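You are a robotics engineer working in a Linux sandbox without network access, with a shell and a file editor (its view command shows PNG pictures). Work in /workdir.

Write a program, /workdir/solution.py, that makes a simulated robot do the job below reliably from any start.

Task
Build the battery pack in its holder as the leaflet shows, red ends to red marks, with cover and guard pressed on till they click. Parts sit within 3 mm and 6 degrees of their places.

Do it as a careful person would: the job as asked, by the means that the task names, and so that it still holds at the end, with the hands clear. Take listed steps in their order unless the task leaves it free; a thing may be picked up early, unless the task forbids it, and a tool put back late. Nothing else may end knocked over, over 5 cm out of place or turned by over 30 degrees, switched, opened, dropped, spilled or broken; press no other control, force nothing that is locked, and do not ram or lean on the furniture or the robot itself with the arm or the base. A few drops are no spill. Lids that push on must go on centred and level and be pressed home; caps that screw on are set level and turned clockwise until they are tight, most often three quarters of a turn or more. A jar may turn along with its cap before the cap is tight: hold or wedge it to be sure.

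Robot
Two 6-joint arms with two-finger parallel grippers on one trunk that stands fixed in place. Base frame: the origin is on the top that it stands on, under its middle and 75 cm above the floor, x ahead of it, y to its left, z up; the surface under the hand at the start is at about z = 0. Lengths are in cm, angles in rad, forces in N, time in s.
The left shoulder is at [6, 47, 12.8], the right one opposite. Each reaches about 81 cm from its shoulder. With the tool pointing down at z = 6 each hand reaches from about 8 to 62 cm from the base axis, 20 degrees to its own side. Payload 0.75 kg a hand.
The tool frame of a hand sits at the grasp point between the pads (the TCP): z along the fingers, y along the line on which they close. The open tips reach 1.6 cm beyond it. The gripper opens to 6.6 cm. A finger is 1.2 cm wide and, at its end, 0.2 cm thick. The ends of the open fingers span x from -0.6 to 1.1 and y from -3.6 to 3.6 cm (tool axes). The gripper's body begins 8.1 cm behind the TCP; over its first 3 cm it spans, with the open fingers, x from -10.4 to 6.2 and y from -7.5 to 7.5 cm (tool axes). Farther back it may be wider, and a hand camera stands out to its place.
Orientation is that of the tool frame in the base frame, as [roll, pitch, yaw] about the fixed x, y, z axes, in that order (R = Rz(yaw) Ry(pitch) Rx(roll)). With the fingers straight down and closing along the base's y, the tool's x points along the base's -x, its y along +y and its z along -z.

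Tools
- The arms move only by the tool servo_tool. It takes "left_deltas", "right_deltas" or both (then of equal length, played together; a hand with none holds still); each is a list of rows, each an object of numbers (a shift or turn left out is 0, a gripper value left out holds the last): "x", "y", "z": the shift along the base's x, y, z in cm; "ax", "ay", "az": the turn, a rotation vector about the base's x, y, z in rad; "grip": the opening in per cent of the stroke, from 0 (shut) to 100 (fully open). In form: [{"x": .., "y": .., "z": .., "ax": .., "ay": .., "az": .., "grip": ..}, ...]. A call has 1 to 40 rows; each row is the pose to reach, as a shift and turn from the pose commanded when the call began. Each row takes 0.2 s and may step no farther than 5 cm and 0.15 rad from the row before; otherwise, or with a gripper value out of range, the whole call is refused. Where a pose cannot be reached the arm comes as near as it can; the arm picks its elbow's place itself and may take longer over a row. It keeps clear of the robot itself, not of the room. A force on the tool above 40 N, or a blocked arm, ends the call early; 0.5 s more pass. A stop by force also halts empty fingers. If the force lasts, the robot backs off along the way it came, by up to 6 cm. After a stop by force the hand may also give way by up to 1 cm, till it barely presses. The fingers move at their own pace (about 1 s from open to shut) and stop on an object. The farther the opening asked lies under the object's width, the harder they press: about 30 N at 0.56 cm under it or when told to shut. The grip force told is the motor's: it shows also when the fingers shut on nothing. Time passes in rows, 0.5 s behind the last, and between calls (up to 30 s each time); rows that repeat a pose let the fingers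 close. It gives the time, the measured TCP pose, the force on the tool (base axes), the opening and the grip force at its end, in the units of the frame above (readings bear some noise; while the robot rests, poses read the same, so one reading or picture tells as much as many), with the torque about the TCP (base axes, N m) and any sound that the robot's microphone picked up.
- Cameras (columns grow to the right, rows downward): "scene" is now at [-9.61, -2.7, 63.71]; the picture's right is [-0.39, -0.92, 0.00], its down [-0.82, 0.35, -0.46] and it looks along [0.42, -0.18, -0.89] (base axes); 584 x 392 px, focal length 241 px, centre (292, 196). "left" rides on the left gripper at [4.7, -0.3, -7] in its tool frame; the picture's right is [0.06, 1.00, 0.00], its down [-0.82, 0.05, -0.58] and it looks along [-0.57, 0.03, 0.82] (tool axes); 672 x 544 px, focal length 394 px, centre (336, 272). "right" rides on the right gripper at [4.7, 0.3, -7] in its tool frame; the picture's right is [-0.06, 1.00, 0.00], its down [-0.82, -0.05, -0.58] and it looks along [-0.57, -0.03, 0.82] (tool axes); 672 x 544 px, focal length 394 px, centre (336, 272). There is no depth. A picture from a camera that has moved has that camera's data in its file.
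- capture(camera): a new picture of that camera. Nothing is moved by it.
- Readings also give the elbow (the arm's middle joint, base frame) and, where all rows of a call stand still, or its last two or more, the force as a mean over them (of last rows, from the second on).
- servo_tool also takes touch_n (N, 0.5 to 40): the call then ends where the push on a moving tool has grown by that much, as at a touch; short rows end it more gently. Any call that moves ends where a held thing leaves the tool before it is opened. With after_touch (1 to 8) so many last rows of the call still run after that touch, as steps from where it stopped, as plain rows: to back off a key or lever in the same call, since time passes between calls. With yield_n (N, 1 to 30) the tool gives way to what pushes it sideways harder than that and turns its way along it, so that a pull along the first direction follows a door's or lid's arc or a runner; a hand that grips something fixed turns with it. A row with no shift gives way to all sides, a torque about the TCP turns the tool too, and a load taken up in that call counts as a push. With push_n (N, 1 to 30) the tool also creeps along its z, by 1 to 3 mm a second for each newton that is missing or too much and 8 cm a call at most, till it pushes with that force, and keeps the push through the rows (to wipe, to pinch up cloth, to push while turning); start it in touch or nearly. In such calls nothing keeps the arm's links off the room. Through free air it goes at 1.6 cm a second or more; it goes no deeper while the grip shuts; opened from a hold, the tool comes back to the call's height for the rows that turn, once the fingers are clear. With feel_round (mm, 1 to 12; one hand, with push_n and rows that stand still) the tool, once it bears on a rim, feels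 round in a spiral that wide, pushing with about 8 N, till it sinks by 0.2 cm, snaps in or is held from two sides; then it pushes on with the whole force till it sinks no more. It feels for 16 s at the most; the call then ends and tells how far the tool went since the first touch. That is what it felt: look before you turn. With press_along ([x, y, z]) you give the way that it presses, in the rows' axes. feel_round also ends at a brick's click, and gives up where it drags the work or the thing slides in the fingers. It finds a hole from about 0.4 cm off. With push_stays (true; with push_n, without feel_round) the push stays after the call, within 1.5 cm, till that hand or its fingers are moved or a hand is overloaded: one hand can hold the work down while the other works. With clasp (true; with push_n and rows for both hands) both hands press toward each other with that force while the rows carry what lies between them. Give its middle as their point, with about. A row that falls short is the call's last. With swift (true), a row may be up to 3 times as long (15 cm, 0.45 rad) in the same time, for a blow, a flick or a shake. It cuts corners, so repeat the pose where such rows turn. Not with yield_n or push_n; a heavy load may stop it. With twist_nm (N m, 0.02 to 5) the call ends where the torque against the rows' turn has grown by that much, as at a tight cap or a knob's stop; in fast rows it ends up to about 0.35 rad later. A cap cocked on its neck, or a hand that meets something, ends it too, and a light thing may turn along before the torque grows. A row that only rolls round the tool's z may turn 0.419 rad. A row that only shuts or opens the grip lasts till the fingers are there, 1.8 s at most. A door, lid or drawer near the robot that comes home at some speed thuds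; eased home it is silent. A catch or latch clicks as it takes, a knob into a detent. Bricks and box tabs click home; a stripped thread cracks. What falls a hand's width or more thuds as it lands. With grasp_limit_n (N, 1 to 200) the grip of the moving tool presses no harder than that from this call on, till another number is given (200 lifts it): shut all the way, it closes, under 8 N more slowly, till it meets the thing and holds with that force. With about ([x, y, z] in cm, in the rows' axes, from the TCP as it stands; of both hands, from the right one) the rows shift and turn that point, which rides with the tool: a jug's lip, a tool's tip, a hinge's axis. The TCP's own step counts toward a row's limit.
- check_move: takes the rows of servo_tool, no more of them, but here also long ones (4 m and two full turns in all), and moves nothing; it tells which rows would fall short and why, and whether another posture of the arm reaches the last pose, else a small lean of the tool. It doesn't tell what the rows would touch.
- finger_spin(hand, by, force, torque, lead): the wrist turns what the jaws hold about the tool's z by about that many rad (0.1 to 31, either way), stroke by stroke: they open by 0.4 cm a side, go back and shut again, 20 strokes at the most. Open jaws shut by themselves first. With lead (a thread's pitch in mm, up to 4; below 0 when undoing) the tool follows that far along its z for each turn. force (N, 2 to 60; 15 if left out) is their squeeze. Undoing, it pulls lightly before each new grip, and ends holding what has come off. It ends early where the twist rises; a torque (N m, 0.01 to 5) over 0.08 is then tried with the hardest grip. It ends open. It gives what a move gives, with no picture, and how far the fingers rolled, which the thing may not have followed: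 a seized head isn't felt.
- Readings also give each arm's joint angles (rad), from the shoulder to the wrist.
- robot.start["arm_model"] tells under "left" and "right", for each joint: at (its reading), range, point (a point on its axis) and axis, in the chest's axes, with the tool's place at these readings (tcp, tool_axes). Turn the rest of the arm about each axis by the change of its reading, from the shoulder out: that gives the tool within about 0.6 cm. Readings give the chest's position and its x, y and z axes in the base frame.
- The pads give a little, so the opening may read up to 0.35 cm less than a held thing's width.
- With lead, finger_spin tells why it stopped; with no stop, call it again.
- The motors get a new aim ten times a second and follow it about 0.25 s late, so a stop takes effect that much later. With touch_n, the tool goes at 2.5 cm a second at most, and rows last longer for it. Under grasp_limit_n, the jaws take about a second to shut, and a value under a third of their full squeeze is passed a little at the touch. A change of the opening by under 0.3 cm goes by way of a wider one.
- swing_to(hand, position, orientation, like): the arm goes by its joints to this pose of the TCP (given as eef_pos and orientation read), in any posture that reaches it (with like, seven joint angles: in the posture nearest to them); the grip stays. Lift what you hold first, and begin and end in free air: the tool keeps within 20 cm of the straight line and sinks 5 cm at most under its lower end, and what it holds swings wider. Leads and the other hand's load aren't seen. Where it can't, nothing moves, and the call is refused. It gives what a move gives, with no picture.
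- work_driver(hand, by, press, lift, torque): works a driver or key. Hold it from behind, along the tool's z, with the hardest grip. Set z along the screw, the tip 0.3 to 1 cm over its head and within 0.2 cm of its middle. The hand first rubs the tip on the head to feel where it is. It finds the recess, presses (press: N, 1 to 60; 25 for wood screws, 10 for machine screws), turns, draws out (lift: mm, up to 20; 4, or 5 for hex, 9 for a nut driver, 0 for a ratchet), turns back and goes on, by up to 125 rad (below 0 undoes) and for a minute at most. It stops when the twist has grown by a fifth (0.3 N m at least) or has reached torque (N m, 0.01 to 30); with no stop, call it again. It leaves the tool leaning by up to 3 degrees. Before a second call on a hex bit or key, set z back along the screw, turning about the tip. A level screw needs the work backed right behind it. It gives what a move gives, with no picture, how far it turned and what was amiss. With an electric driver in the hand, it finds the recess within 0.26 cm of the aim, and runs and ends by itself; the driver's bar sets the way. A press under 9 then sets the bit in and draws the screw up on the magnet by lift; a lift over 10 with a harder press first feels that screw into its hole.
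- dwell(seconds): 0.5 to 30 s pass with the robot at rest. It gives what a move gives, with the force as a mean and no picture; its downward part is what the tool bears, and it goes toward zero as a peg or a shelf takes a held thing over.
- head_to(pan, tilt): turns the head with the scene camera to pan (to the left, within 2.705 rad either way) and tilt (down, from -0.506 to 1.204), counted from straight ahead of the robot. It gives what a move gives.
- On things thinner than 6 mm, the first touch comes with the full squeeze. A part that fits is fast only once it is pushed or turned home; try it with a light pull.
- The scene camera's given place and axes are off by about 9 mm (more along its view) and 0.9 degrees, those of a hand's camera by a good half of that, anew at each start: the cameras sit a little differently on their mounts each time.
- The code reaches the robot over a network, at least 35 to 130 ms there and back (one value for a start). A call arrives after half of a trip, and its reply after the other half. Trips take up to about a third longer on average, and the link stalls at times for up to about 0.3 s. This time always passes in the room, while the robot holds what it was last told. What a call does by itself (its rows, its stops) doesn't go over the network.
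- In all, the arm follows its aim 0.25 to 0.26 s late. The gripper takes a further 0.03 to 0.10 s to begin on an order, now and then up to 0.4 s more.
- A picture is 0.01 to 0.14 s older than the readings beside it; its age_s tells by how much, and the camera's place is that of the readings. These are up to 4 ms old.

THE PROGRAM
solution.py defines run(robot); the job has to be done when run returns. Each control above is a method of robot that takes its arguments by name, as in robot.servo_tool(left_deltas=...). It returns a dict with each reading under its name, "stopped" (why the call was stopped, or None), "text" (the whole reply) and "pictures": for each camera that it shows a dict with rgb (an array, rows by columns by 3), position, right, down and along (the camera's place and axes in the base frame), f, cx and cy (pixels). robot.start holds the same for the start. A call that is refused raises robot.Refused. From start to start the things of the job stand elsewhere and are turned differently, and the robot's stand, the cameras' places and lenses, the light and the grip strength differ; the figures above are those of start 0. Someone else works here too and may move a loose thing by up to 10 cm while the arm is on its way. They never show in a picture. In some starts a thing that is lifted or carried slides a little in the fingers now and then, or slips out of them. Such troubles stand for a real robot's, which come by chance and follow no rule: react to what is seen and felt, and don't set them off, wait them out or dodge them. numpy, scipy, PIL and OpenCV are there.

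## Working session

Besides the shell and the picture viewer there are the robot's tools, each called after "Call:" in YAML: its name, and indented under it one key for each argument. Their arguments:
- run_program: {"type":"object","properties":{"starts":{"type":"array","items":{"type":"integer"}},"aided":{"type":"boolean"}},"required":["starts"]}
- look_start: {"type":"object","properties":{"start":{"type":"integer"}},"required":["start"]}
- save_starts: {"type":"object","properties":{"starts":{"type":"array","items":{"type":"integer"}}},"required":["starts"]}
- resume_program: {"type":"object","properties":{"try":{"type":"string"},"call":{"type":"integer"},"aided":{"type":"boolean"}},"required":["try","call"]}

Start 0 reads:
time: 0.0
left_eef_pos: [29.78, 19.26, 28.57]
left_orientation: [3.133, -0.007, 3.14]
left_wrist_force: [-0.2, 0.3, -0.2]
left_ft_torque: [0.02, 0.01, 0.01]
left_gripper_width: 6.61
left_grasp_force: 0.0
left_joint angles: [0.862, 0.049, 0.0, 1.319, 0.0, 1.785, 0.86]
left_elbow: [10.8, 41.41, 42.48]
right_eef_pos: [33.55, -11.41, 22.27]
right_orientation: [-3.131, -0.009, -3.14]
right_wrist_force: [0.6, 1.2, 0.4]
right_ft_torque: [-0.04, 0.04, -0.01]
right_gripper_width: 6.61
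right_grasp_force: 0.1
right_joint angles: [0.913, 0.333, 0.0, 1.136, 0.0, 1.686, 0.909]
right_elbow: [15.4, -34.81, 39.2]
chest position: [0.0, 0.01, 12.78]
chest axes: [[1.0, 0.0, 0.0], [0.0, 1.0, 0.0], [0.0, 0.0, 1.0]]
head pan, tilt: [-0.4, 1.094]
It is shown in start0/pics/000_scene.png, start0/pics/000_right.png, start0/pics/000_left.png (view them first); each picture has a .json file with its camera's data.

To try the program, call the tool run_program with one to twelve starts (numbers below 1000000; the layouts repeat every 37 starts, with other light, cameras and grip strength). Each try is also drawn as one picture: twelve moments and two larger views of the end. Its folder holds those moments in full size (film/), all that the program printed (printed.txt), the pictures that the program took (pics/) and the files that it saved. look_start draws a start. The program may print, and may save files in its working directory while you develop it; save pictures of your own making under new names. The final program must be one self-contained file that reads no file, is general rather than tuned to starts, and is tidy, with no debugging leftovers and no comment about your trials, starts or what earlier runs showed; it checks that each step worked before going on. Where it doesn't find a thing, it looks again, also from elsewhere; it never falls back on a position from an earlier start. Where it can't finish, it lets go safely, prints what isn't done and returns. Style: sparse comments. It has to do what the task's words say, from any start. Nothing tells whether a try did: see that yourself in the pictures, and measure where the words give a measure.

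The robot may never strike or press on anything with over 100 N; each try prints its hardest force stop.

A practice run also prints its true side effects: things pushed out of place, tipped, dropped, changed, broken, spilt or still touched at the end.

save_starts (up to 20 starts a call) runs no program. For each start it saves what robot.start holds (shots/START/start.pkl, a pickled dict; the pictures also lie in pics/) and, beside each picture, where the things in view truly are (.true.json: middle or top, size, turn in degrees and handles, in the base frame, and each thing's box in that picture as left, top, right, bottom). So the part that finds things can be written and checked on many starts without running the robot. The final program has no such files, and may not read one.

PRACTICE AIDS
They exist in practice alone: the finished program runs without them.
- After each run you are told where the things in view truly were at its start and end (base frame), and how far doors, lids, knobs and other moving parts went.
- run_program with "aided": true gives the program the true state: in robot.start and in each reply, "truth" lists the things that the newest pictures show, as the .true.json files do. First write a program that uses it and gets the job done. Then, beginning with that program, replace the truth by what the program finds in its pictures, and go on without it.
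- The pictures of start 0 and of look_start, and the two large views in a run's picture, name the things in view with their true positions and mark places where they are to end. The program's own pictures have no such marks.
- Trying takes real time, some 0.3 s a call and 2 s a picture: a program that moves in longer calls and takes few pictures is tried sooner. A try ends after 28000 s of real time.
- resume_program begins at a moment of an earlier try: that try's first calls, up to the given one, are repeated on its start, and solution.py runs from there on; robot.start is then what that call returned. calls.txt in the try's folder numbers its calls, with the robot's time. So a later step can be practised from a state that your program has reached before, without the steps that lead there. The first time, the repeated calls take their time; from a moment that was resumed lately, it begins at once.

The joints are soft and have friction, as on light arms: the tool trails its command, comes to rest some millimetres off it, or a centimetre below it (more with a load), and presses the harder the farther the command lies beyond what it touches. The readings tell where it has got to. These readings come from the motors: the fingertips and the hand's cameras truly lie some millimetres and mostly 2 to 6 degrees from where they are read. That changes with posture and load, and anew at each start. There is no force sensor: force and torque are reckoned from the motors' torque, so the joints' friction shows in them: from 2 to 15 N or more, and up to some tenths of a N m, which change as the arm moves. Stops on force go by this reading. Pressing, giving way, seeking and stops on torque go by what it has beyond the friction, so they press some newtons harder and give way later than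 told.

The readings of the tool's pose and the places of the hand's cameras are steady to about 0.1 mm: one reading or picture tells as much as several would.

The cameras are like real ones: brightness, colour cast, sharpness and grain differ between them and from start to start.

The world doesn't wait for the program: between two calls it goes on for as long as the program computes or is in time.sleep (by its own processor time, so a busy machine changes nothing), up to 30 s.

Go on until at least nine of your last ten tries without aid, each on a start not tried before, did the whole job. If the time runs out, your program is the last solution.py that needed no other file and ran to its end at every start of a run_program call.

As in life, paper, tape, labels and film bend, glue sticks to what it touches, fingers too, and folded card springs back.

```bash
cd /workdir && ls -laR . | head -50 && cat start0/pics/*.json; nproc; free -g; python3 -V
```

```text
.:
total 16
drwxr-xr-x  4 agent agent 4096 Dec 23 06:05 .
drwxr-xr-x 22 root  root  4096 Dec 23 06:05 ..
drwxr-xr-x  2 agent agent 4096 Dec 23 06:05 pics
drwxr-xr-x  3 agent agent 4096 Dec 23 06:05 start0

./pics:
total 8
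drwxr-xr-x 2 agent agent 4096 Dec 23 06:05 .
drwxr-xr-x 4 agent agent 4096 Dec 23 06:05 ..

./start0:
total 12
drwxr-xr-x 3 agent agent 4096 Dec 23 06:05 .
drwxr-xr-x 4 agent agent 4096 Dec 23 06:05 ..
drwxr-xr-x 2 agent agent 4096 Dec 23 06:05 pics

./start0/pics:
total 1324
drwxr-xr-x 2 agent agent   4096 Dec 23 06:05 .
drwxr-xr-x 3 agent agent   4096 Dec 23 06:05 ..
-rw-r--r-- 1 agent agent    194 Jan  1  1970 000_left.json
-rw-r--r-- 1 agent agent 471497 Jan  1  1970 000_left.png
-rw-r--r-- 1 agent agent    198 Jan  1  1970 000_right.json
-rw-r--r-- 1 agent agent 458512 Jan  1  1970 000_right.png
-rw-r--r-- 1 agent agent    195 Jan  1  1970 000_scene.json
-rw-r--r-- 1 agent agent 400473 Jan  1  1970 000_scene.png
{"position": [25.18, 18.93, 35.54], "right": [-0.0583, 0.9982, 0.0092], "down": [0.8212, 0.0427, 0.569], "along": [0.5676, 0.0407, -0.8222], "f": 393.6, "cx": 336.0, "cy": 272.0, "age_s": 0.047}{"position": [28.88, -11.05, 29.35], "right": [0.0585, 0.9982, -0.0112], "down": [0.8217, -0.0418, 0.5684], "along": [0.5669, -0.0424, -0.8227], "f": 393.6, "cx": 336.0, "cy": 272.0, "age_s": 0.032}{"position": [-9.61, -2.7, 63.71], "right": [-0.3899, -0.9209, 0.0], "down": [-0.8183, 0.3465, -0.4587], "along": [0.4224, -0.1789, -0.8886], "f": 241.1, "cx": 292.0, "cy": 196.0, "age_s": 0.029}2
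               total        used        free      shared  buff/cache   available
Mem:               3           0           3           0           0           3
Swap:              0           0           0
Python 3.13.15
```

View /workdir/start0/pics/000_scene.png

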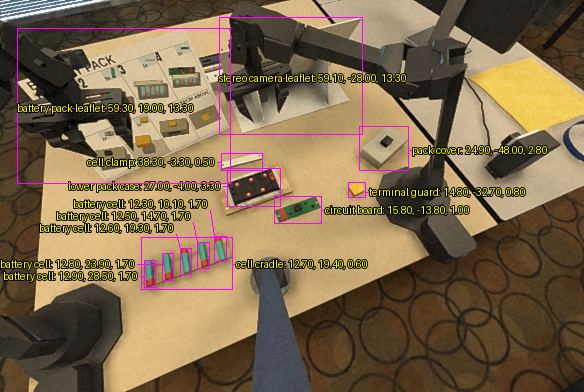

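View /workdir/start0/pics/000_right.png

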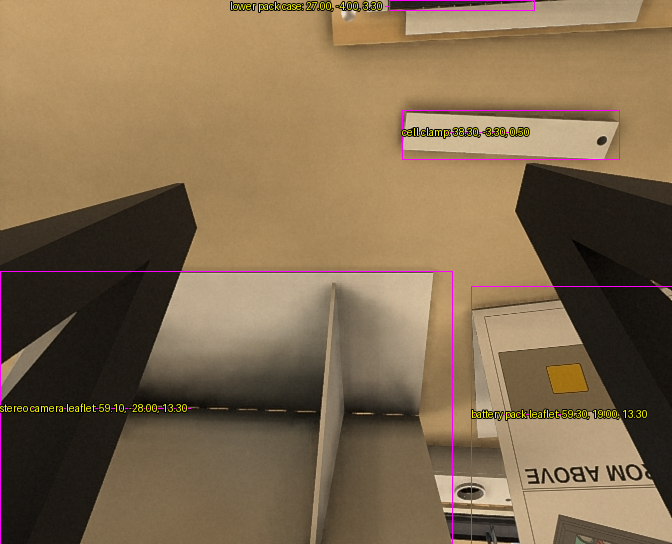

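View /workdir/start0/pics/000_left.png

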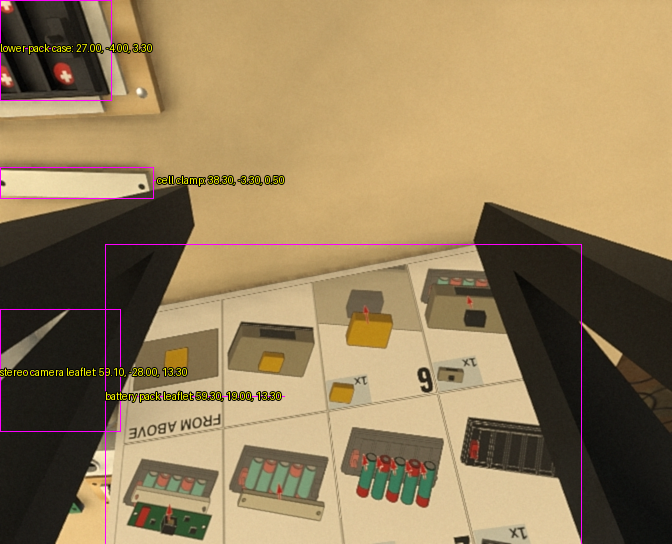

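Call:
save_starts:
  starts: [0,1,2,3,4,5,6,7,8,9,10,11,12,13,14,15,16,17,18,19]

```text
shots/0: start.pkl, pics/000_scene.true.json, pics/000_right.true.json, pics/000_left.true.json
shots/1: start.pkl, pics/000_scene.true.json, pics/000_right.true.json, pics/000_left.true.json
shots/2: start.pkl, pics/000_scene.true.json, pics/000_right.true.json, pics/000_left.true.json
shots/3: start.pkl, pics/000_scene.true.json, pics/000_right.true.json, pics/000_left.true.json
shots/4: start.pkl, pics/000_scene.true.json, pics/000_right.true.json, pics/000_left.true.json
shots/5: start.pkl, pics/000_scene.true.json, pics/000_right.true.json, pics/000_left.true.json
shots/6: start.pkl, pics/000_scene.true.json, pics/000_right.true.json, pics/000_left.true.json
shots/7: start.pkl, pics/000_scene.true.json, pics/000_right.true.json, pics/000_left.true.json
shots/8: start.pkl, pics/000_scene.true.json, pics/000_right.true.json, pics/000_left.true.json
shots/9: start.pkl, pics/000_scene.true.json, pics/000_right.true.json, pics/000_left.true.json
shots/10: start.pkl, pics/000_scene.true.json, pics/000_right.true.json, pics/000_left.true.json
shots/11: start.pkl, pics/000_scene.true.json, pics/000_right.true.json, pics/000_left.true.json
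shots/12: start.pkl, pics/000_scene.true.json, pics/000_right.true.json, pics/000_left.true.json
shots/13: start.pkl, pics/000_scene.true.json, pics/000_right.true.json, pics/000_left.true.json
shots/14: start.pkl, pics/000_scene.true.json, pics/000_right.true.json, pics/000_left.true.json
shots/15: start.pkl, pics/000_scene.true.json, pics/000_right.true.json, pics/000_left.true.json
shots/16: start.pkl, pics/000_scene.true.json, pics/000_right.true.json, pics/000_left.true.json
shots/17: start.pkl, pics/000_scene.true.json, pics/000_right.true.json, pics/000_left.true.json
shots/18: start.pkl, pics/000_scene.true.json, pics/000_right.true.json, pics/000_left.true.json
shots/19: start.pkl, pics/000_scene.true.json, pics/000_right.true.json, pics/000_left.true.json
```

Call:
look_start:
  start: 1

```text
time: 0.0
left_eef_pos: [28.72, 20.86, 31.27]
left_orientation: [3.134, -0.005, -3.141]
left_wrist_force: [-0.1, 0.3, -0.3]
left_ft_torque: [0.03, 0.0, -0.02]
left_gripper_width: 6.6
left_grasp_force: 0.1
left_joint angles: [0.857, 0.002, 0.0, 1.283, -0.002, 1.866, 0.855]
left_elbow: [10.0, 42.4, 42.8]
right_eef_pos: [33.39, -11.76, 22.35]
right_orientation: [-3.131, -0.007, -3.14]
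right_wrist_force: [0.8, -0.3, 0.0]
right_ft_torque: [0.03, -0.05, 0.02]
right_gripper_width: 6.6
right_grasp_force: 0.0
right_joint angles: [0.909, 0.318, 0.0, 1.155, 0.0, 1.681, 0.908]
right_elbow: [15.2, -35.1, 39.4]
chest position: [0.01, -0.0, 12.79]
chest axes: [[1.0, 0.0, 0.0], [0.0, 1.0, 0.0], [0.0, 0.0, 1.0]]
head pan, tilt: [-0.206, 1.044]
pictures: runs/002_start1/pics/000_scene.png, runs/002_start1/pics/000_right.png, runs/002_start1/pics/000_left.png
```

Call:
save_starts:
  starts: [20,21,22,23,24,25,26,27,28,29,30,31,32,33,34,35,36]

```text
shots/20: start.pkl, pics/000_scene.true.json, pics/000_right.true.json, pics/000_left.true.json
shots/21: start.pkl, pics/000_scene.true.json, pics/000_right.true.json, pics/000_left.true.json
shots/22: start.pkl, pics/000_scene.true.json, pics/000_right.true.json, pics/000_left.true.json
shots/23: start.pkl, pics/000_scene.true.json, pics/000_right.true.json, pics/000_left.true.json
shots/24: start.pkl, pics/000_scene.true.json, pics/000_right.true.json, pics/000_left.true.json
shots/25: start.pkl, pics/000_scene.true.json, pics/000_right.true.json, pics/000_left.true.json
shots/26: start.pkl, pics/000_scene.true.json, pics/000_right.true.json, pics/000_left.true.json
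shots/27: start.pkl, pics/000_scene.true.json, pics/000_right.true.json, pics/000_left.true.json
shots/28: start.pkl, pics/000_scene.true.json, pics/000_right.true.json, pics/000_left.true.json
shots/29: start.pkl, pics/000_scene.true.json, pics/000_right.true.json, pics/000_left.true.json
shots/30: start.pkl, pics/000_scene.true.json, pics/000_right.true.json, pics/000_left.true.json
shots/31: start.pkl, pics/000_scene.true.json, pics/000_right.true.json, pics/000_left.true.json
shots/32: start.pkl, pics/000_scene.true.json, pics/000_right.true.json, pics/000_left.true.json
shots/33: start.pkl, pics/000_scene.true.json, pics/000_right.true.json, pics/000_left.true.json
shots/34: start.pkl, pics/000_scene.true.json, pics/000_right.true.json, pics/000_left.true.json
shots/35: start.pkl, pics/000_scene.true.json, pics/000_right.true.json, pics/000_left.true.json
shots/36: start.pkl, pics/000_scene.true.json, pics/000_right.true.json, pics/000_left.true.json
```

```bash
cd /workdir && ls shots/0 shots/0/pics; cat shots/0/pics/000_scene.true.json; python3 -c "
import pickle
d=pickle.load(open('shots/0/start.pkl','rb'))
for k,v in d.items():
    if k=='pictures':
        for c,p in v.items(): print(c,{a:(b if a!='rgb' else b.shape) for a,b in p.items()})
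    else: print(k,repr(v))
"; pip list 2>/dev/null
```

```text
shots/0:
pics
start.pkl

shots/0/pics:
000_left.json
000_left.png
000_left.true.json
000_right.json
000_right.png
000_right.true.json
000_scene.json
000_scene.png
000_scene.true.json
{"time_s": 0.0, "things": [{"name": "battery cell", "centre": [12.9, 28.5, 1.7], "size": [1.8, 1.8, 6.5], "yaw": -92.0, "tilt": 90, "foot_top_z": [0.7, 2.7], "box": [144, 260, 155, 287]}, {"name": "battery cell", "centre": [12.8, 23.9, 1.7], "size": [1.8, 1.8, 6.5], "yaw": -92.0, "tilt": 90, "foot_top_z": [0.7, 2.7], "box": [162, 253, 173, 280]}, {"name": "battery cell", "centre": [12.6, 19.3, 1.7], "size": [1.8, 1.8, 6.5], "yaw": -92.0, "tilt": 90, "foot_top_z": [0.7, 2.7], "box": [180, 248, 191, 274]}, {"name": "battery cell", "centre": [12.5, 14.7, 1.7], "size": [1.8, 1.8, 6.5], "yaw": -92.0, "tilt": 90, "foot_top_z": [0.7, 2.7], "box": [197, 242, 209, 268]}, {"name": "battery cell", "centre": [12.3, 10.1, 1.7], "size": [1.8, 1.8, 6.5], "yaw": -92.0, "tilt": 90, "foot_top_z": [0.7, 2.7], "box": [214, 236, 226, 261]}, {"name": "cell clamp", "centre": [38.3, -3.3, 0.5], "size": [13.3, 2.4, 0.9], "yaw": 85.0, "tilt": 0, "foot_top_z": [0.0, 0.9], "box": [221, 153, 262, 170]}, {"name": "circuit board", "centre": [15.8, -13.8, 1.0], "size": [13.3, 4.2, 2.0], "yaw": 89.0, "tilt": 0, "foot_top_z": [0.0, 2.0], "box": [274, 196, 321, 223]}, {"name": "pack cover", "centre": [24.9, -48.0, 2.8], "size": [14.2, 7.8, 5.6], "yaw": -69.0, "tilt": 0, "foot_top_z": [0.0, 5.6], "box": [359, 126, 408, 170]}, {"name": "terminal guard", "centre": [14.8, -32.7, 0.8], "size": [3.9, 3.3, 1.6], "yaw": 96.0, "tilt": 0, "foot_top_z": [0.0, 1.6], "box": [348, 182, 365, 197]}, {"name": "lower pack case", "centre": [27.0, -4.0, 3.3], "size": [14.2, 7.8, 4.1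], "yaw": -90.0, "tilt": 0, "foot_top_z": [1.2, 5.3], "box": [227, 168, 280, 206]}, {"name": "cell cradle", "centre": [12.7, 19.4, 0.6], "size": [23.0, 6.0, 1.1], "yaw": -92.0, "tilt": 0, "foot_top_z": [0.0, 1.1], "box": [141, 237, 232, 289]}, {"name": "stereo camera leaflet", "centre": [59.1, -28.0, 13.3], "size": [42.0, 19.3, 26.5], "yaw": 90.0, "tilt": 0, "foot_top_z": [0.0, 26.5], "box": [219, 17, 362, 134]}, {"name": "battery pack leaflet", "centre": [59.3, 19.0, 13.3], "size": [42.0, 19.3, 26.5], "yaw": -80.0, "tilt": 0, "foot_top_z": [0.0, 26.5], "box": [17, 28, 230, 183]}]}stopped None
text 'time: 0.0\nleft_eef_pos: [29.78, 19.26, 28.57]\nleft_orientation: [3.133, -0.007, 3.14]\nleft_wrist_force: [-0.2, 0.3, -0.2]\nleft_ft_torque: [0.02, 0.01, 0.01]\nleft_gripper_width: 6.61\nleft_grasp_force: 0.0\nleft_joint angles: [0.862, 0.049, 0.0, 1.319, 0.0, 1.785, 0.86]\nleft_elbow: [10.8, 41.41, 42.48]\nright_eef_pos: [33.55, -11.41, 22.27]\nright_orientation: [-3.131, -0.009, -3.14]\nright_wrist_force: [0.6, 1.2, 0.4]\nright_ft_torque: [-0.04, 0.04, -0.01]\nright_gripper_width: 6.61\nright_grasp_force: 0.1\nright_joint angles: [0.913, 0.333, 0.0, 1.136, 0.0, 1.686, 0.909]\nright_elbow: [15.4, -34.81, 39.2]\nchest position: [0.0, 0.01, 12.78]\nchest axes: [[1.0, 0.0, 0.0], [0.0, 1.0, 0.0], [0.0, 0.0, 1.0]]\nhead pan, tilt: [-0.4, 1.094]'
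time 0.0
left_eef_pos [29.78, 19.26, 28.57]
left_orientation [3.133, -0.007, 3.14]
left_wrist_force [-0.2, 0.3, -0.2]
left_ft_torque [0.02, 0.01, 0.01]
left_gripper_width 6.61
left_grasp_force 0.0
left_joint angles [0.862, 0.049, 0.0, 1.319, 0.0, 1.785, 0.86]
left_elbow [10.8, 41.41, 42.48]
right_eef_pos [33.55, -11.41, 22.27]
right_orientation [-3.131, -0.009, -3.14]
right_wrist_force [0.6, 1.2, 0.4]
right_ft_torque [-0.04, 0.04, -0.01]
right_gripper_width 6.61
right_grasp_force 0.1
right_joint angles [0.913, 0.333, 0.0, 1.136, 0.0, 1.686, 0.909]
right_elbow [15.4, -34.81, 39.2]
chest position [0.0, 0.01, 12.78]
chest axes [[1.0, 0.0, 0.0], [0.0, 1.0, 0.0], [0.0, 0.0, 1.0]]
head pan, tilt [-0.4, 1.094]
scene {'position': array([-9.61, -2.7 , 63.71]), 'right': array([-0.3899, -0.9209,  0.    ]), 'down': array([-0.8183,  0.3465, -0.4587]), 'along': array([ 0.4224, -0.1789, -0.8886]), 'f': 241.1, 'cx': 292.0, 'cy': 196.0, 'age_s': 0.029, 'rgb': (392, 584, 3)}
right {'position': array([ 28.88, -11.05,  29.35]), 'right': array([ 0.0585,  0.9982, -0.0112]), 'down': array([ 0.8217, -0.0418,  0.5684]), 'along': array([ 0.5669, -0.0424, -0.8227]), 'f': 393.6, 'cx': 336.0, 'cy': 272.0, 'age_s': 0.032, 'rgb': (544, 672, 3)}
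left {'position': array([25.18, 18.93, 35.54]), 'right': array([-0.0583,  0.9982,  0.0092]), 'down': array([0.8212, 0.0427, 0.569 ]), 'along': array([ 0.5676,  0.0407, -0.8222]), 'f': 393.6, 'cx': 336.0, 'cy': 272.0, 'age_s': 0.047, 'rgb': (544, 672, 3)}
arm_model {'left': {'at': [0.86254, 0.048, 0.0, 1.31929, 0.0, 1.78582, 0.86062], 'range': [[-3.05433, 3.05433], [-1.81514, 1.22173], [0.0, 0.0], [0.03491, 3.10669], [-3.05433, 3.05433], [-1.8326, 2.19911], [-3.05433, 3.05433]], 'point': [[6.0, 47.0, -4.8], [6.0, 47.0, 0.0], [6.0, 47.0, 0.0], [10.81, 41.39, 29.68], [23.55, 26.51, 33.72], [29.92, 19.07, 35.74], [29.84, 19.16, 25.27]], 'axis': [[0.0, 0.0, -1.0], [0.7595, 0.6505, 0.0], [0.0, 0.0, 0.0], [0.7595, 0.6505, 0.0], [-0.6371, 0.7439, -0.202], [0.7595, 0.6505, 0.0], [0.0076, -0.0088, 0.9999]], 'slides': [False, False, False, False, False, False, False], 'tcp': [29.78, 19.25, 15.77], 'tool_axes': [[-1.0, 0.0012, 0.0068], [0.0012, 1.0, 0.0088], [-0.0068, 0.0088, -0.9999]]}, 'right': {'at': [0.91193, 0.33301, 0.0, 1.13638, 0.00035, 1.68599, 0.91001], 'range': [[-3.05433, 3.05433], [-1.81514, 1.22173], [0.0, 0.0], [0.03491, 3.10669], [-3.05433, 3.05433], [-1.8326, 2.19911], [-3.05433, 3.05433]], 'point': [[6.0, -47.0, -4.8], [6.0, -47.0, 0.0], [6.0, -47.0, 0.0], [15.45, -34.79, 26.41], [27.63, -19.06, 28.43], [33.72, -11.19, 29.45], [33.63, -11.31, 18.97]], 'axis': [[0.0, 0.0, 1.0], [-0.7907, 0.6121, 0.0], [0.0, 0.0, 0.0], [-0.7907, 0.6121, 0.0], [0.609, 0.7867, 0.1013], [-0.7908, 0.6121, 0.0004], [-0.0087, -0.0107, -0.9999]], 'slides': [False, False, False, False, False, False, False], 'tcp': [33.55, -11.41, 9.47], 'tool_axes': [[-1.0, -0.0013, 0.0079], [-0.0014, 0.9999, -0.0106], [-0.0079, -0.0107, -0.9999]]}}
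```

View /workdir/runs/002_start1/pics/000_scene.png

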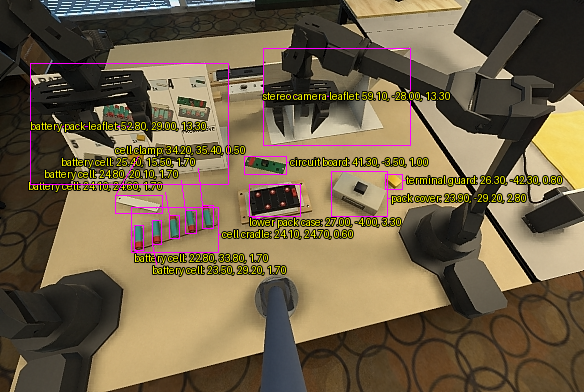

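```bash
cd /workdir && python3 -c "
import json
for s in range(37):
    d=json.load(open(f'shots/{s}/pics/000_scene.true.json'))
    out=[]
    for t in d['things']:
        n=t['name']
        if n=='battery cell':
            out.append('c%d'%t['yaw']); continue
        out.append('%s(%.0f,%.0f,%d)'%({'cell clamp':'clamp','circuit board':'pcb','pack cover':'cov','terminal guard':'grd','lower pack case':'case','cell cradle':'crad','stereo camera leaflet':'L2','battery pack leaflet':'L'}.get(n,n),t['centre'][0],t['centre'][1],t['yaw']))
    print(s,' '.join(out))
"
python3 -c "
import json,collections
S=collections.Counter()
for s in range(37):
    d=json.load(open(f'/workdir/shots/{s}/pics/000_scene.true.json'))
    for t in d['things']: S[(t['name'],tuple(t['size']),tuple(t['foot_top_z']))]+=1
for k,v in sorted(S.items()): print(k,v)
"
python3 -c "
import numpy,scipy,cv2,PIL; print(numpy.__version__,scipy.__version__,cv2.__version__,PIL.__version__)"; python3 -c "import matplotlib"; which gcc
```

```text
0 c-92 c-92 c-92 c-92 c-92 clamp(38,-3,85) pcb(16,-14,89) cov(25,-48,-69) grd(15,-33,96) case(27,-4,-90) crad(13,19,-92) L2(59,-28,90) L(59,19,-80)
1 c-82 c-82 c-82 c-82 c-82 clamp(34,35,-116) pcb(41,-4,63) cov(24,-29,47) grd(26,-42,27) case(27,-4,-90) crad(24,25,-82) L(53,29,-93) L2(59,-28,90)
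2 c-93 c-93 c-93 c-93 c-93 clamp(29,30,-158) pcb(13,-7,65) cov(40,-25,77) grd(17,-20,129) case(27,-4,-90) L(60,19,-82) crad(17,17,-93) L2(59,-28,90)
3 c-121 c-121 c-121 c-121 c-121 clamp(41,4,123) pcb(24,-31,-156) cov(39,-15,-96) grd(33,-49,105) crad(32,24,-121) case(27,-4,-90) L2(59,-28,90) L(59,20,-94)
4 c-73 c-73 c-73 c-73 c-73 clamp(10,27,-124) pcb(19,-40,92) cov(37,-45,99) grd(27,-21,-155) case(27,-4,-90) crad(31,22,-73) L(58,21,-103) L2(59,-28,90)
5 c-76 c-76 c-76 c-76 c-76 clamp(32,16,-77) pcb(18,-30,42) cov(35,-23,-74) grd(26,-45,133) case(27,-4,-90) L(55,18,-86) crad(11,22,-76) L2(59,-28,90)
6 c-121 c-121 c-121 c-121 c-121 clamp(40,-2,66) pcb(25,-25,169) cov(40,-22,95) grd(22,-40,-82) case(27,-4,-90) L2(59,-28,90) L(61,20,-91) crad(11,17,-121)
7 c-104 c-104 c-104 c-104 c-104 clamp(28,27,-110) pcb(12,-1,-99) cov(37,-22,-117) grd(25,-45,-90) case(27,1,-90) L(58,23,-79) crad(14,24,-104) L2(59,-23,90)
8 c-84 c-84 c-84 c-84 c-84 clamp(42,14,149) pcb(11,-22,159) cov(36,-25,109) grd(21,-36,159) case(27,6,-90) L(62,27,-90) crad(14,21,-84) L2(59,-18,90)
9 c-70 c-70 c-70 c-70 c-70 clamp(40,-10,-73) pcb(3,-21,101) cov(32,-35,105) grd(22,-22,60) case(27,-4,-90) crad(22,21,-70) L(46,33,-81) L2(59,-28,90)
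10 c-91 c-91 c-91 c-91 c-91 clamp(14,34,168) pcb(5,-23,95) cov(24,-22,8) grd(19,-38,154) L(46,27,-92) L2(49,-23,90) case(17,1,-90) camera cover(68,-4,90) crad(1,22,-91)
11 c-105 c-105 c-105 c-105 c-105 clamp(13,4,79) pcb(22,-28,-47) cov(38,-24,-113) grd(13,-9,167) case(27,-4,-90) crad(31,21,-105) L(55,20,-80) L2(59,-28,90)
12 c-108 c-108 c-108 c-108 c-108 clamp(38,30,52) pcb(14,-6,87) cov(36,-20,142) grd(10,-32,-93) crad(20,31,-108) L(56,30,-90) L2(59,-18,90) desktop computer plug(9,-71,90) case(27,6,-90)
13 c-112 c-112 c-112 c-112 c-112 clamp(38,9,88) pcb(6,-19,-29) cov(37,-12,58) grd(33,-42,157) crad(32,32,-112) L(54,26,-89) case(27,6,-90) L2(59,-18,90)
14 c-95 c-95 c-95 c-95 c-95 clamp(40,21,121) pcb(16,-34,15) cov(35,-23,-75) grd(17,-8,-24) L(57,32,-90) crad(25,35,-95) L2(59,-18,90) case(27,6,-90)
15 c-85 c-85 c-85 c-85 c-85 clamp(22,29,79) pcb(32,-49,-130) cov(23,-29,-26) grd(4,-33,-37) L(44,28,-106) L2(54,-28,90) case(22,-4,-90) crad(12,26,-85) camera cover(72,-8,90)
16 c-93 c-94 c-94 c-93 c-94 clamp(28,29,54) pcb(15,-34,-152) cov(30,-17,-85) grd(36,-31,49) case(27,6,-90) L2(59,-18,90) crad(16,28,-94) L(54,37,-88)
17 c-89 c-89 c-89 c-89 c-89 clamp(32,27,110) pcb(1,-28,-5) cov(36,-36,147) grd(39,-23,-164) L(53,23,-86) case(27,-4,-90) crad(16,25,-89) L2(59,-28,90) lens rack(78,23,90)
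18 c-76 c-76 c-76 c-76 c-76 clamp(34,16,93) pcb(13,-22,-167) cov(34,-33,-77) grd(17,-37,-58) case(27,-4,-90) crad(23,23,-76) L(56,19,-89) L2(59,-28,90)
19 c-120 c-120 c-120 c-119 c-120 clamp(24,25,-67) pcb(12,-18,-4) cov(30,-18,-168) grd(17,-32,98) L(46,22,-89) L2(54,-23,90) crad(10,26,-120) case(22,1,-90)
20 c-123 c-123 c-123 c-123 c-123 clamp(29,24,-80) pcb(32,-38,-71) cov(32,-17,-122) grd(22,-34,-45) case(22,1,-90) L2(54,-23,90) L(51,24,-104) crad(15,26,-123) camera cover(72,-4,90)
21 c-57 c-57 c-57 c-57 c-57 clamp(38,-6,-101) pcb(21,-19,180) cov(34,-34,-62) grd(18,-35,136) case(27,-4,-90) crad(31,25,-57) L2(59,-28,90) L(58,23,-103)
22 c-72 c-72 c-72 c-72 c-72 clamp(38,30,133) pcb(10,-8,-104) cov(27,-34,31) grd(6,-24,14) case(27,-4,-90) crad(15,19,-72) L(59,22,-91) L2(59,-28,90)
23 c-75 c-75 c-75 c-75 c-75 clamp(31,27,-144) pcb(9,-32,110) cov(35,-48,-23) grd(40,-19,-101) case(27,-4,-90) L(55,20,-87) crad(12,23,-75) L2(59,-28,90)
24 c-115 c-115 c-115 c-115 c-115 clamp(36,33,-94) pcb(11,-21,-12) cov(32,-30,-102) grd(39,-1,117) crad(22,32,-115) L(53,30,-89) L2(59,-18,90) case(27,6,-90)
25 c-66 c-66 c-66 c-66 c-66 clamp(24,45,30) pcb(23,-16,17) cov(9,-19,-80) grd(31,-35,13) L(53,24,-86) case(22,1,-90) crad(18,26,-66) L2(54,-23,90)
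26 c-67 c-67 c-67 c-67 c-67 clamp(9,31,143) pcb(6,-20,-130) cov(33,-18,154) grd(27,-29,-171) case(22,6,-90) crad(28,31,-67) L2(54,-18,90) L(52,34,-81)
27 c-86 c-86 c-86 c-86 c-86 clamp(27,27,76) pcb(14,-34,-157) cov(33,-26,-16) grd(33,-37,98) case(27,1,-90) L2(59,-23,90) L(58,28,-94) crad(14,27,-86)
28 c-67 c-67 c-67 c-67 c-67 clamp(22,25,77) pcb(18,-14,-5) cov(25,-33,91) grd(40,-21,117) case(27,1,-90) L2(59,-23,90) crad(11,17,-67) L(57,27,-77)
29 c-98 c-98 c-98 c-98 c-98 clamp(34,23,-179) pcb(9,-26,87) cov(36,-28,-34) grd(18,-7,-147) crad(19,32,-98) L2(59,-18,90) L(57,35,-84) case(27,6,-90)
30 c-66 c-66 c-66 c-66 c-66 clamp(26,29,-61) pcb(21,-18,28) cov(40,-8,93) grd(32,-40,4) case(27,6,-90) L2(59,-18,90) L(56,29,-84) crad(11,18,-66)
31 c-60 c-60 c-60 c-60 c-60 clamp(16,33,97) pcb(20,-21,-173) cov(37,-25,-70) grd(3,-21,-156) case(27,1,-90) crad(29,29,-60) L(51,30,-88) L2(59,-23,90)
32 c-85 c-85 c-85 c-85 c-85 clamp(15,-3,-73) pcb(26,-22,22) cov(32,-37,72) grd(8,-34,-1) case(27,-4,-90) crad(31,23,-85) L(50,28,-94) L2(59,-28,90)
33 c-101 c-101 c-101 c-101 c-101 clamp(36,30,133) pcb(3,-22,100) cov(31,-32,-52) grd(13,-12,23) case(27,-4,-90) crad(20,20,-101) L(56,24,-89) L2(59,-28,90)
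34 c-68 c-68 c-68 c-68 c-68 clamp(6,28,-67) pcb(41,-20,-108) cov(25,-27,-99) grd(36,-43,-50) crad(27,24,-68) case(27,-4,-90) L(53,27,-79) L2(59,-28,90)
35 c-103 c-103 c-103 c-103 c-103 clamp(41,19,55) pcb(13,-12,152) cov(33,-18,50) grd(10,-29,-110) L(60,29,-89) crad(19,27,-103) L2(59,-18,90) case(27,6,-90)
36 c-66 c-66 c-66 c-66 c-66 clamp(36,32,94) pcb(39,-47,-66) cov(39,-29,114) grd(9,-34,-59) case(27,-4,-90) L2(59,-28,90) L(62,17,-93) crad(15,22,-66)
('battery cell', (1.8, 1.8, 6.5), (0.7, 2.7)) 185
('battery pack leaflet', (42.0, 19.3, 26.5), (0.0, 26.5)) 37
('camera cover', (27.0, 5.8, 4.3), (0.0, 4.3)) 3
('cell clamp', (13.3, 2.4, 0.9), (0.0, 0.9)) 37
('cell cradle', (23.0, 6.0, 1.1), (0.0, 1.1)) 37
('circuit board', (13.3, 4.2, 2.0), (0.0, 2.0)) 37
('desktop computer plug', (3.6, 4.0, 4.3), (5.5, 9.5)) 1
('lens rack', (29.0, 4.0, 1.6), (0.0, 1.6)) 1
('lower pack case', (14.2, 7.8, 4.1), (1.2, 5.3)) 37
('pack cover', (14.2, 7.8, 5.6), (0.0, 5.6)) 37
('stereo camera leaflet', (42.0, 19.3, 26.5), (0.0, 26.5)) 37
('terminal guard', (3.9, 3.3, 1.6), (0.0, 1.6)) 37
2.3.5 1.16.1 4.12.0 12.3.0Traceback (most recent call last):
  File "<string>", line 1, in <module>
    import matplotlib
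ModuleNotFoundError: No module named 'matplotlib'
which: no gcc in (/usr/local/sbin:/usr/local/bin:/usr/sbin:/usr/bin:/sbin:/bin)
```

```bash
cd /workdir && mkdir -p tmp && python3 -c "
from PIL import Image
import pickle
for k in range(3):
    W=Image.new('RGB',(584*3,392*4))
    for i in range(12):
        s=k*12+i
        d=pickle.load(open(f'shots/{s}/start.pkl','rb'))
        W.paste(Image.fromarray(d['pictures']['scene']['rgb']),((i%3)*584,(i//3)*392))
    W.save(f'tmp/m{k}.png')
"
```

```text
(no output)
```

View /workdir/tmp/m0.png

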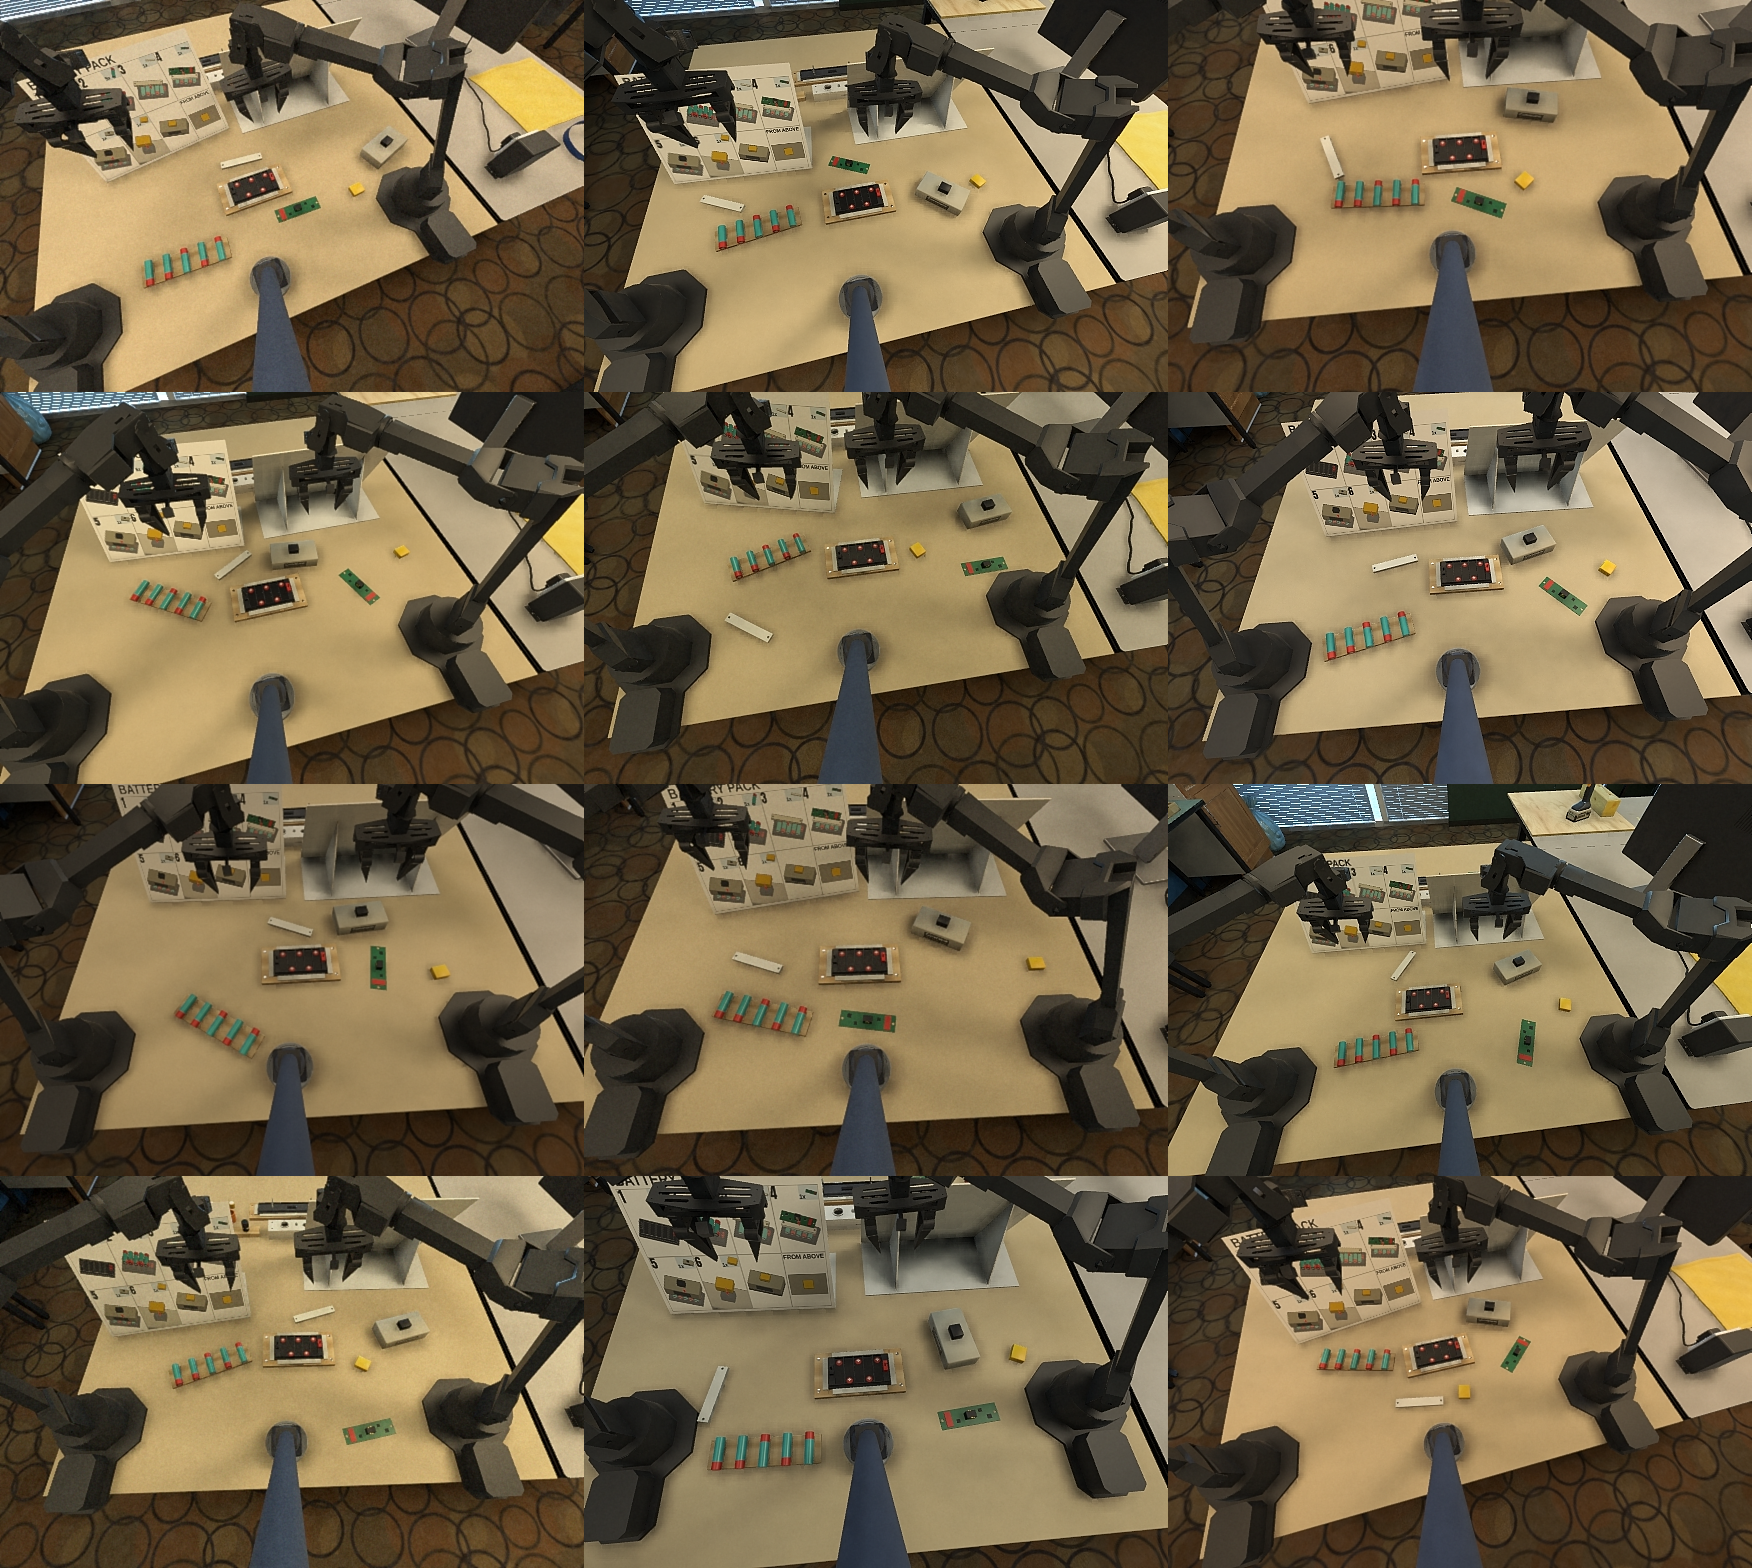

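```bash
cd /workdir && mkdir -p dev && cat > dev/base0.py <<'EOF'
import numpy as np, pickle, json, os
from scipy.spatial.transform import Rotation as Rot
from PIL import Image

def rpy(o): return Rot.from_euler('xyz', o).as_matrix()
def Rz(a): return Rot.from_rotvec([0,0,a]).as_matrix()
def Ry(a): return Rot.from_rotvec([0,a,0]).as_matrix()
def Rx(a): return Rot.from_rotvec([a,0,0]).as_matrix()
DOWN=np.diag([-1.,1,-1])
class Arm:
    def __init__(s,robot,h):
        s.r=robot; s.h=h; s.last=robot.start
        s.p=np.array(robot.start[h+'_eef_pos'],float); s.R=rpy(robot.start[h+'_orientation'])
    def pos(s): return np.array(s.last[s.h+'_eef_pos'])
    def rot(s): return rpy(s.last[s.h+'_orientation'])
    def go(s,p=None,R=None,grip=None,step=3.,hold=1,**kw):
        p=s.p if p is None else np.array(p,float); R=s.R if R is None else R
        d=p-s.p; w=Rot.from_matrix(R@s.R.T).as_rotvec()
        n=max(1,int(np.ceil(np.linalg.norm(d)/step)),int(np.ceil(np.linalg.norm(w)/0.14)))
        rows=[]
        for i in list(range(1,n+1))+[n]*hold:
            t=i/n
            r=dict(zip(('x','y','z','ax','ay','az'),map(float,np.r_[d*t,w*t])))
            if grip is not None: r['grip']=grip
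            rows.append(r)
        s.last=s.r.servo_tool(**{s.h+'_deltas':rows},**kw)
        s.p=p; s.R=R
        e=Rot.from_matrix(s.rot()@R.T).as_rotvec()
        print(s.h,'go',p.round(2),'err',(s.pos()-p).round(2),np.degrees(e).round(1),'F',s.last[s.h+'_wrist_force'],'w',s.last[s.h+'_gripper_width'],s.last['stopped'],list(s.last.get('pictures',{})))
        return s.last
def snap(robot,cam,name):
    r=robot.capture(camera=cam)
    pickle.dump(dict(r),open(name+'.pkl','wb'))
    Image.fromarray(r['pictures'][cam]['rgb']).save(name+'.png')
    return r
EOF
cat dev/base0.py > solution.py; cat >> solution.py <<'EOF'
def run(robot):
    L=Arm(robot,'left'); R=Arm(robot,'right')
    print(robot.start.get('truth'))
    r=R.go([22,-35,25],DOWN)
    print(r['text']); print(r.keys())
    for i,(p,a) in enumerate([([30,22,22],0.7),([38,30,22],0.7),([38,21,22],0.7),([38,12,22],0.7),([42,10,24],0.7),([36,30,12],0.7),([36,21,12],0.7),([38,12,12],0.7)]):
        L.go(p,Rz(0.17)@Ry(-a)@DOWN)
        r=snap(robot,'left',f'leaf{i}')
    print(r['text']); print(r.keys())
    L.go([25,25,25],DOWN)
    for i,(p,a,y) in enumerate([([24,-4,14],0,0),([27,-4,12],0.6,0),([24,-4,9],0.3,0),([27,-4,12],0.,1.57),([34,-4,9],0.3,0),([15,-14,9],0.3,0),([12,-33,8],0.3,0),([12,-33,5],0.0,0),([20,-40,14],0.0,-0.8)]):
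        R.go(p,Rz(y)@Ry(a)@DOWN)
        snap(robot,'right',f'part{i}')
EOF
```

```text
(no output)
```

Call:
run_program:
  starts: [0]
  aided: true

```text
start 0: the program ran to its end; ended at 43 s after 36 calls; force stops 0; side effects: none; picture: runs/004_start0/film.png
truly, at the start (base frame, cm): battery cell middle [12.9, 28.5, 1.7], turned -92.0 degrees; battery cell middle [12.8, 23.9, 1.7], turned -92.0 degrees; battery cell middle [12.6, 19.3, 1.7], turned -92.0 degrees; battery cell middle [12.5, 14.7, 1.7], turned -92.0 degrees; battery cell middle [12.3, 10.1, 1.7], turned -92.0 degrees; cell clamp middle [38.3, -3.3, 0.5], turned 85.0 degrees; circuit board middle [15.8, -13.8, 1.0], turned 89.0 degrees; pack cover middle [24.9, -48.0, 2.8], turned -69.0 degrees; terminal guard middle [14.8, -32.7, 0.8], turned 96.0 degrees; lower pack case middle [27.0, -4.0, 3.3], turned -90.0 degrees; cell cradle middle [12.7, 19.4, 0.6], turned -92.0 degrees; stereo camera leaflet middle [59.1, -28.0, 13.3], turned 90.0 degrees; battery pack leaflet middle [59.3, 19.0, 13.3], turned -80.0 degrees
truly, at the end (base frame, cm): battery cell middle [12.9, 28.5, 1.7], turned -92.0 degrees; battery cell middle [12.8, 23.9, 1.7], turned -92.0 degrees; battery cell middle [12.6, 19.3, 1.7], turned -92.0 degrees; battery cell middle [12.5, 14.7, 1.7], turned -92.0 degrees; battery cell middle [12.3, 10.1, 1.7], turned -92.0 degrees; cell clamp middle [38.3, -3.3, 0.5], turned 85.0 degrees; circuit board middle [15.8, -13.8, 1.0], turned 89.0 degrees; pack cover middle [24.9, -48.0, 2.8], turned -69.0 degrees; terminal guard middle [14.8, -32.7, 0.8], turned 96.0 degrees; cell cradle middle [12.7, 19.4, 0.6], turned -92.0 degrees; lower pack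 case middle [27.0, -4.0, 3.3], turned -90.0 degrees; battery pack leaflet middle [59.3, 19.0, 13.3], turned -80.0 degrees
joints allow a turn about the tool's z of: [2.269, -3.665]
chest position: [0.0, 0.01, 12.78]
chest axes: [[1.0, 0.0, 0.0], [0.0, 1.0, 0.0], [0.0, 0.0, 1.0]]
head pan, tilt: [-0.4, 1.094]
dict_keys(['stopped', 'text', 'time', 'left_eef_pos', 'left_orientation', 'left_wrist_force', 'left_ft_torque', 'left_gripper_width', 'left_grasp_force', 'left_joint angles', 'left_elbow', 'right_eef_pos', 'right_orientation', 'right_wrist_force', 'right_ft_torque', 'right_gripper_width', 'right_grasp_force', 'right_joint angles', 'right_elbow', "right joints allow a turn about the tool's z of", 'chest position', 'chest axes', 'head pan, tilt', 'truth', 'pictures'])
left go [30. 22. 22.] err [-0.04 -0.12 -0.25] [ 1.   0.4 -0.1] F [2.3, -5.7, 1.8] w 6.61 None []
left go [38. 30. 22.] err [-0.01 -0.06 -0.24] [ 0.7  0.7 -0.2] F [3.0, -4.8, 0.8] w 6.61 None []
left go [38. 21. 22.] err [-0.29  0.3   0.  ] [ 0.   0.2 -0.5] F [-3.7, 6.2, -1.8] w 6.61 None []
left go [38. 12. 22.] err [-0.16  0.23 -0.09] [ 0.2  0.  -0.5] F [-2.3, 6.9, -2.7] w 6.61 None []
left go [42. 10. 24.] err [-0.33 -0.04 -0.04] [ 0.2 -0.1 -0.6] F [-5.4, 7.6, -4.0] w 6.61 None []
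left go [36. 30. 12.] err [-0.11  0.13 -0.24] [ 0.7  0.5 -0.4] F [3.4, -5.4, -0.7] w 6.61 None []
left go [36. 21. 12.] err [-0.23  0.55  0.12] [ 0.1 -0.  -0.6] F [-3.2, 5.9, -1.1] w 6.61 None []
left go [38. 12. 12.] err [-0.11  0.53 -0.03] [ 0.1 -0.2 -0.3] F [-3.0, 6.6, -1.6] w 6.61 None []
taken
dict_keys(['stopped', 'text', 'taken', 'truth', 'pictures'])
left go [25. 25. 25.] err [-0.28 -0.1  -0.63] [1.1 0.5 0.1] F [-0.8, 0.0, -3.6] w 6.61 None []
right go [24. -4. 14.] err [-0.09 -0.27  0.19] [ 0.1 -0.5  0.1] F [-2.3, -8.0, -3.0] w 6.61 None []
right go [27. -4. 12.] err [-0.23 -0.19  0.23] [ 0.  -1.  -0.7] F [-6.8, -8.1, -1.4] w 6.61 None []
right go [24. -4.  9.] err [ 0.08 -0.3  -0.98] [-1.2  0.6 -0.1] F [5.4, 9.1, -0.1] w 6.61 None []
right go [27. -4. 12.] err [-0.03 -0.11 -1.05] [-1.4  2.2 -0.6] F [4.4, 9.1, 0.8] w 6.61 None []
right go [34. -4.  9.] err [-0.28 -0.28  0.25] [ 0.1 -0.5  0.1] F [-6.1, -5.9, -0.9] w 6.61 None []
right go [ 15. -14.   9.] err [-0.01 -0.13 -0.2 ] [-0.7 -0.3 -0.1] F [3.6, 6.6, 0.2] w 6.61 None []
right go [ 12. -33.   8.] err [ 0.06 -0.05  0.82] [ 0.6 -0.7 -0.4] F [2.5, 5.4, -0.9] w 6.61 None []
right go [ 12. -33.   5.] err [ 0.17 -0.04  3.01] [ 0.9 10.8 -0.3] F [6.8, 4.2, 3.1] w 6.58 None []
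right go [ 20. -40.  14.] err [-7.68  6.9  -6.02] [ 5.1  9.6 45.1] F [3.5, 4.7, -3.1] w 6.55 None []
```

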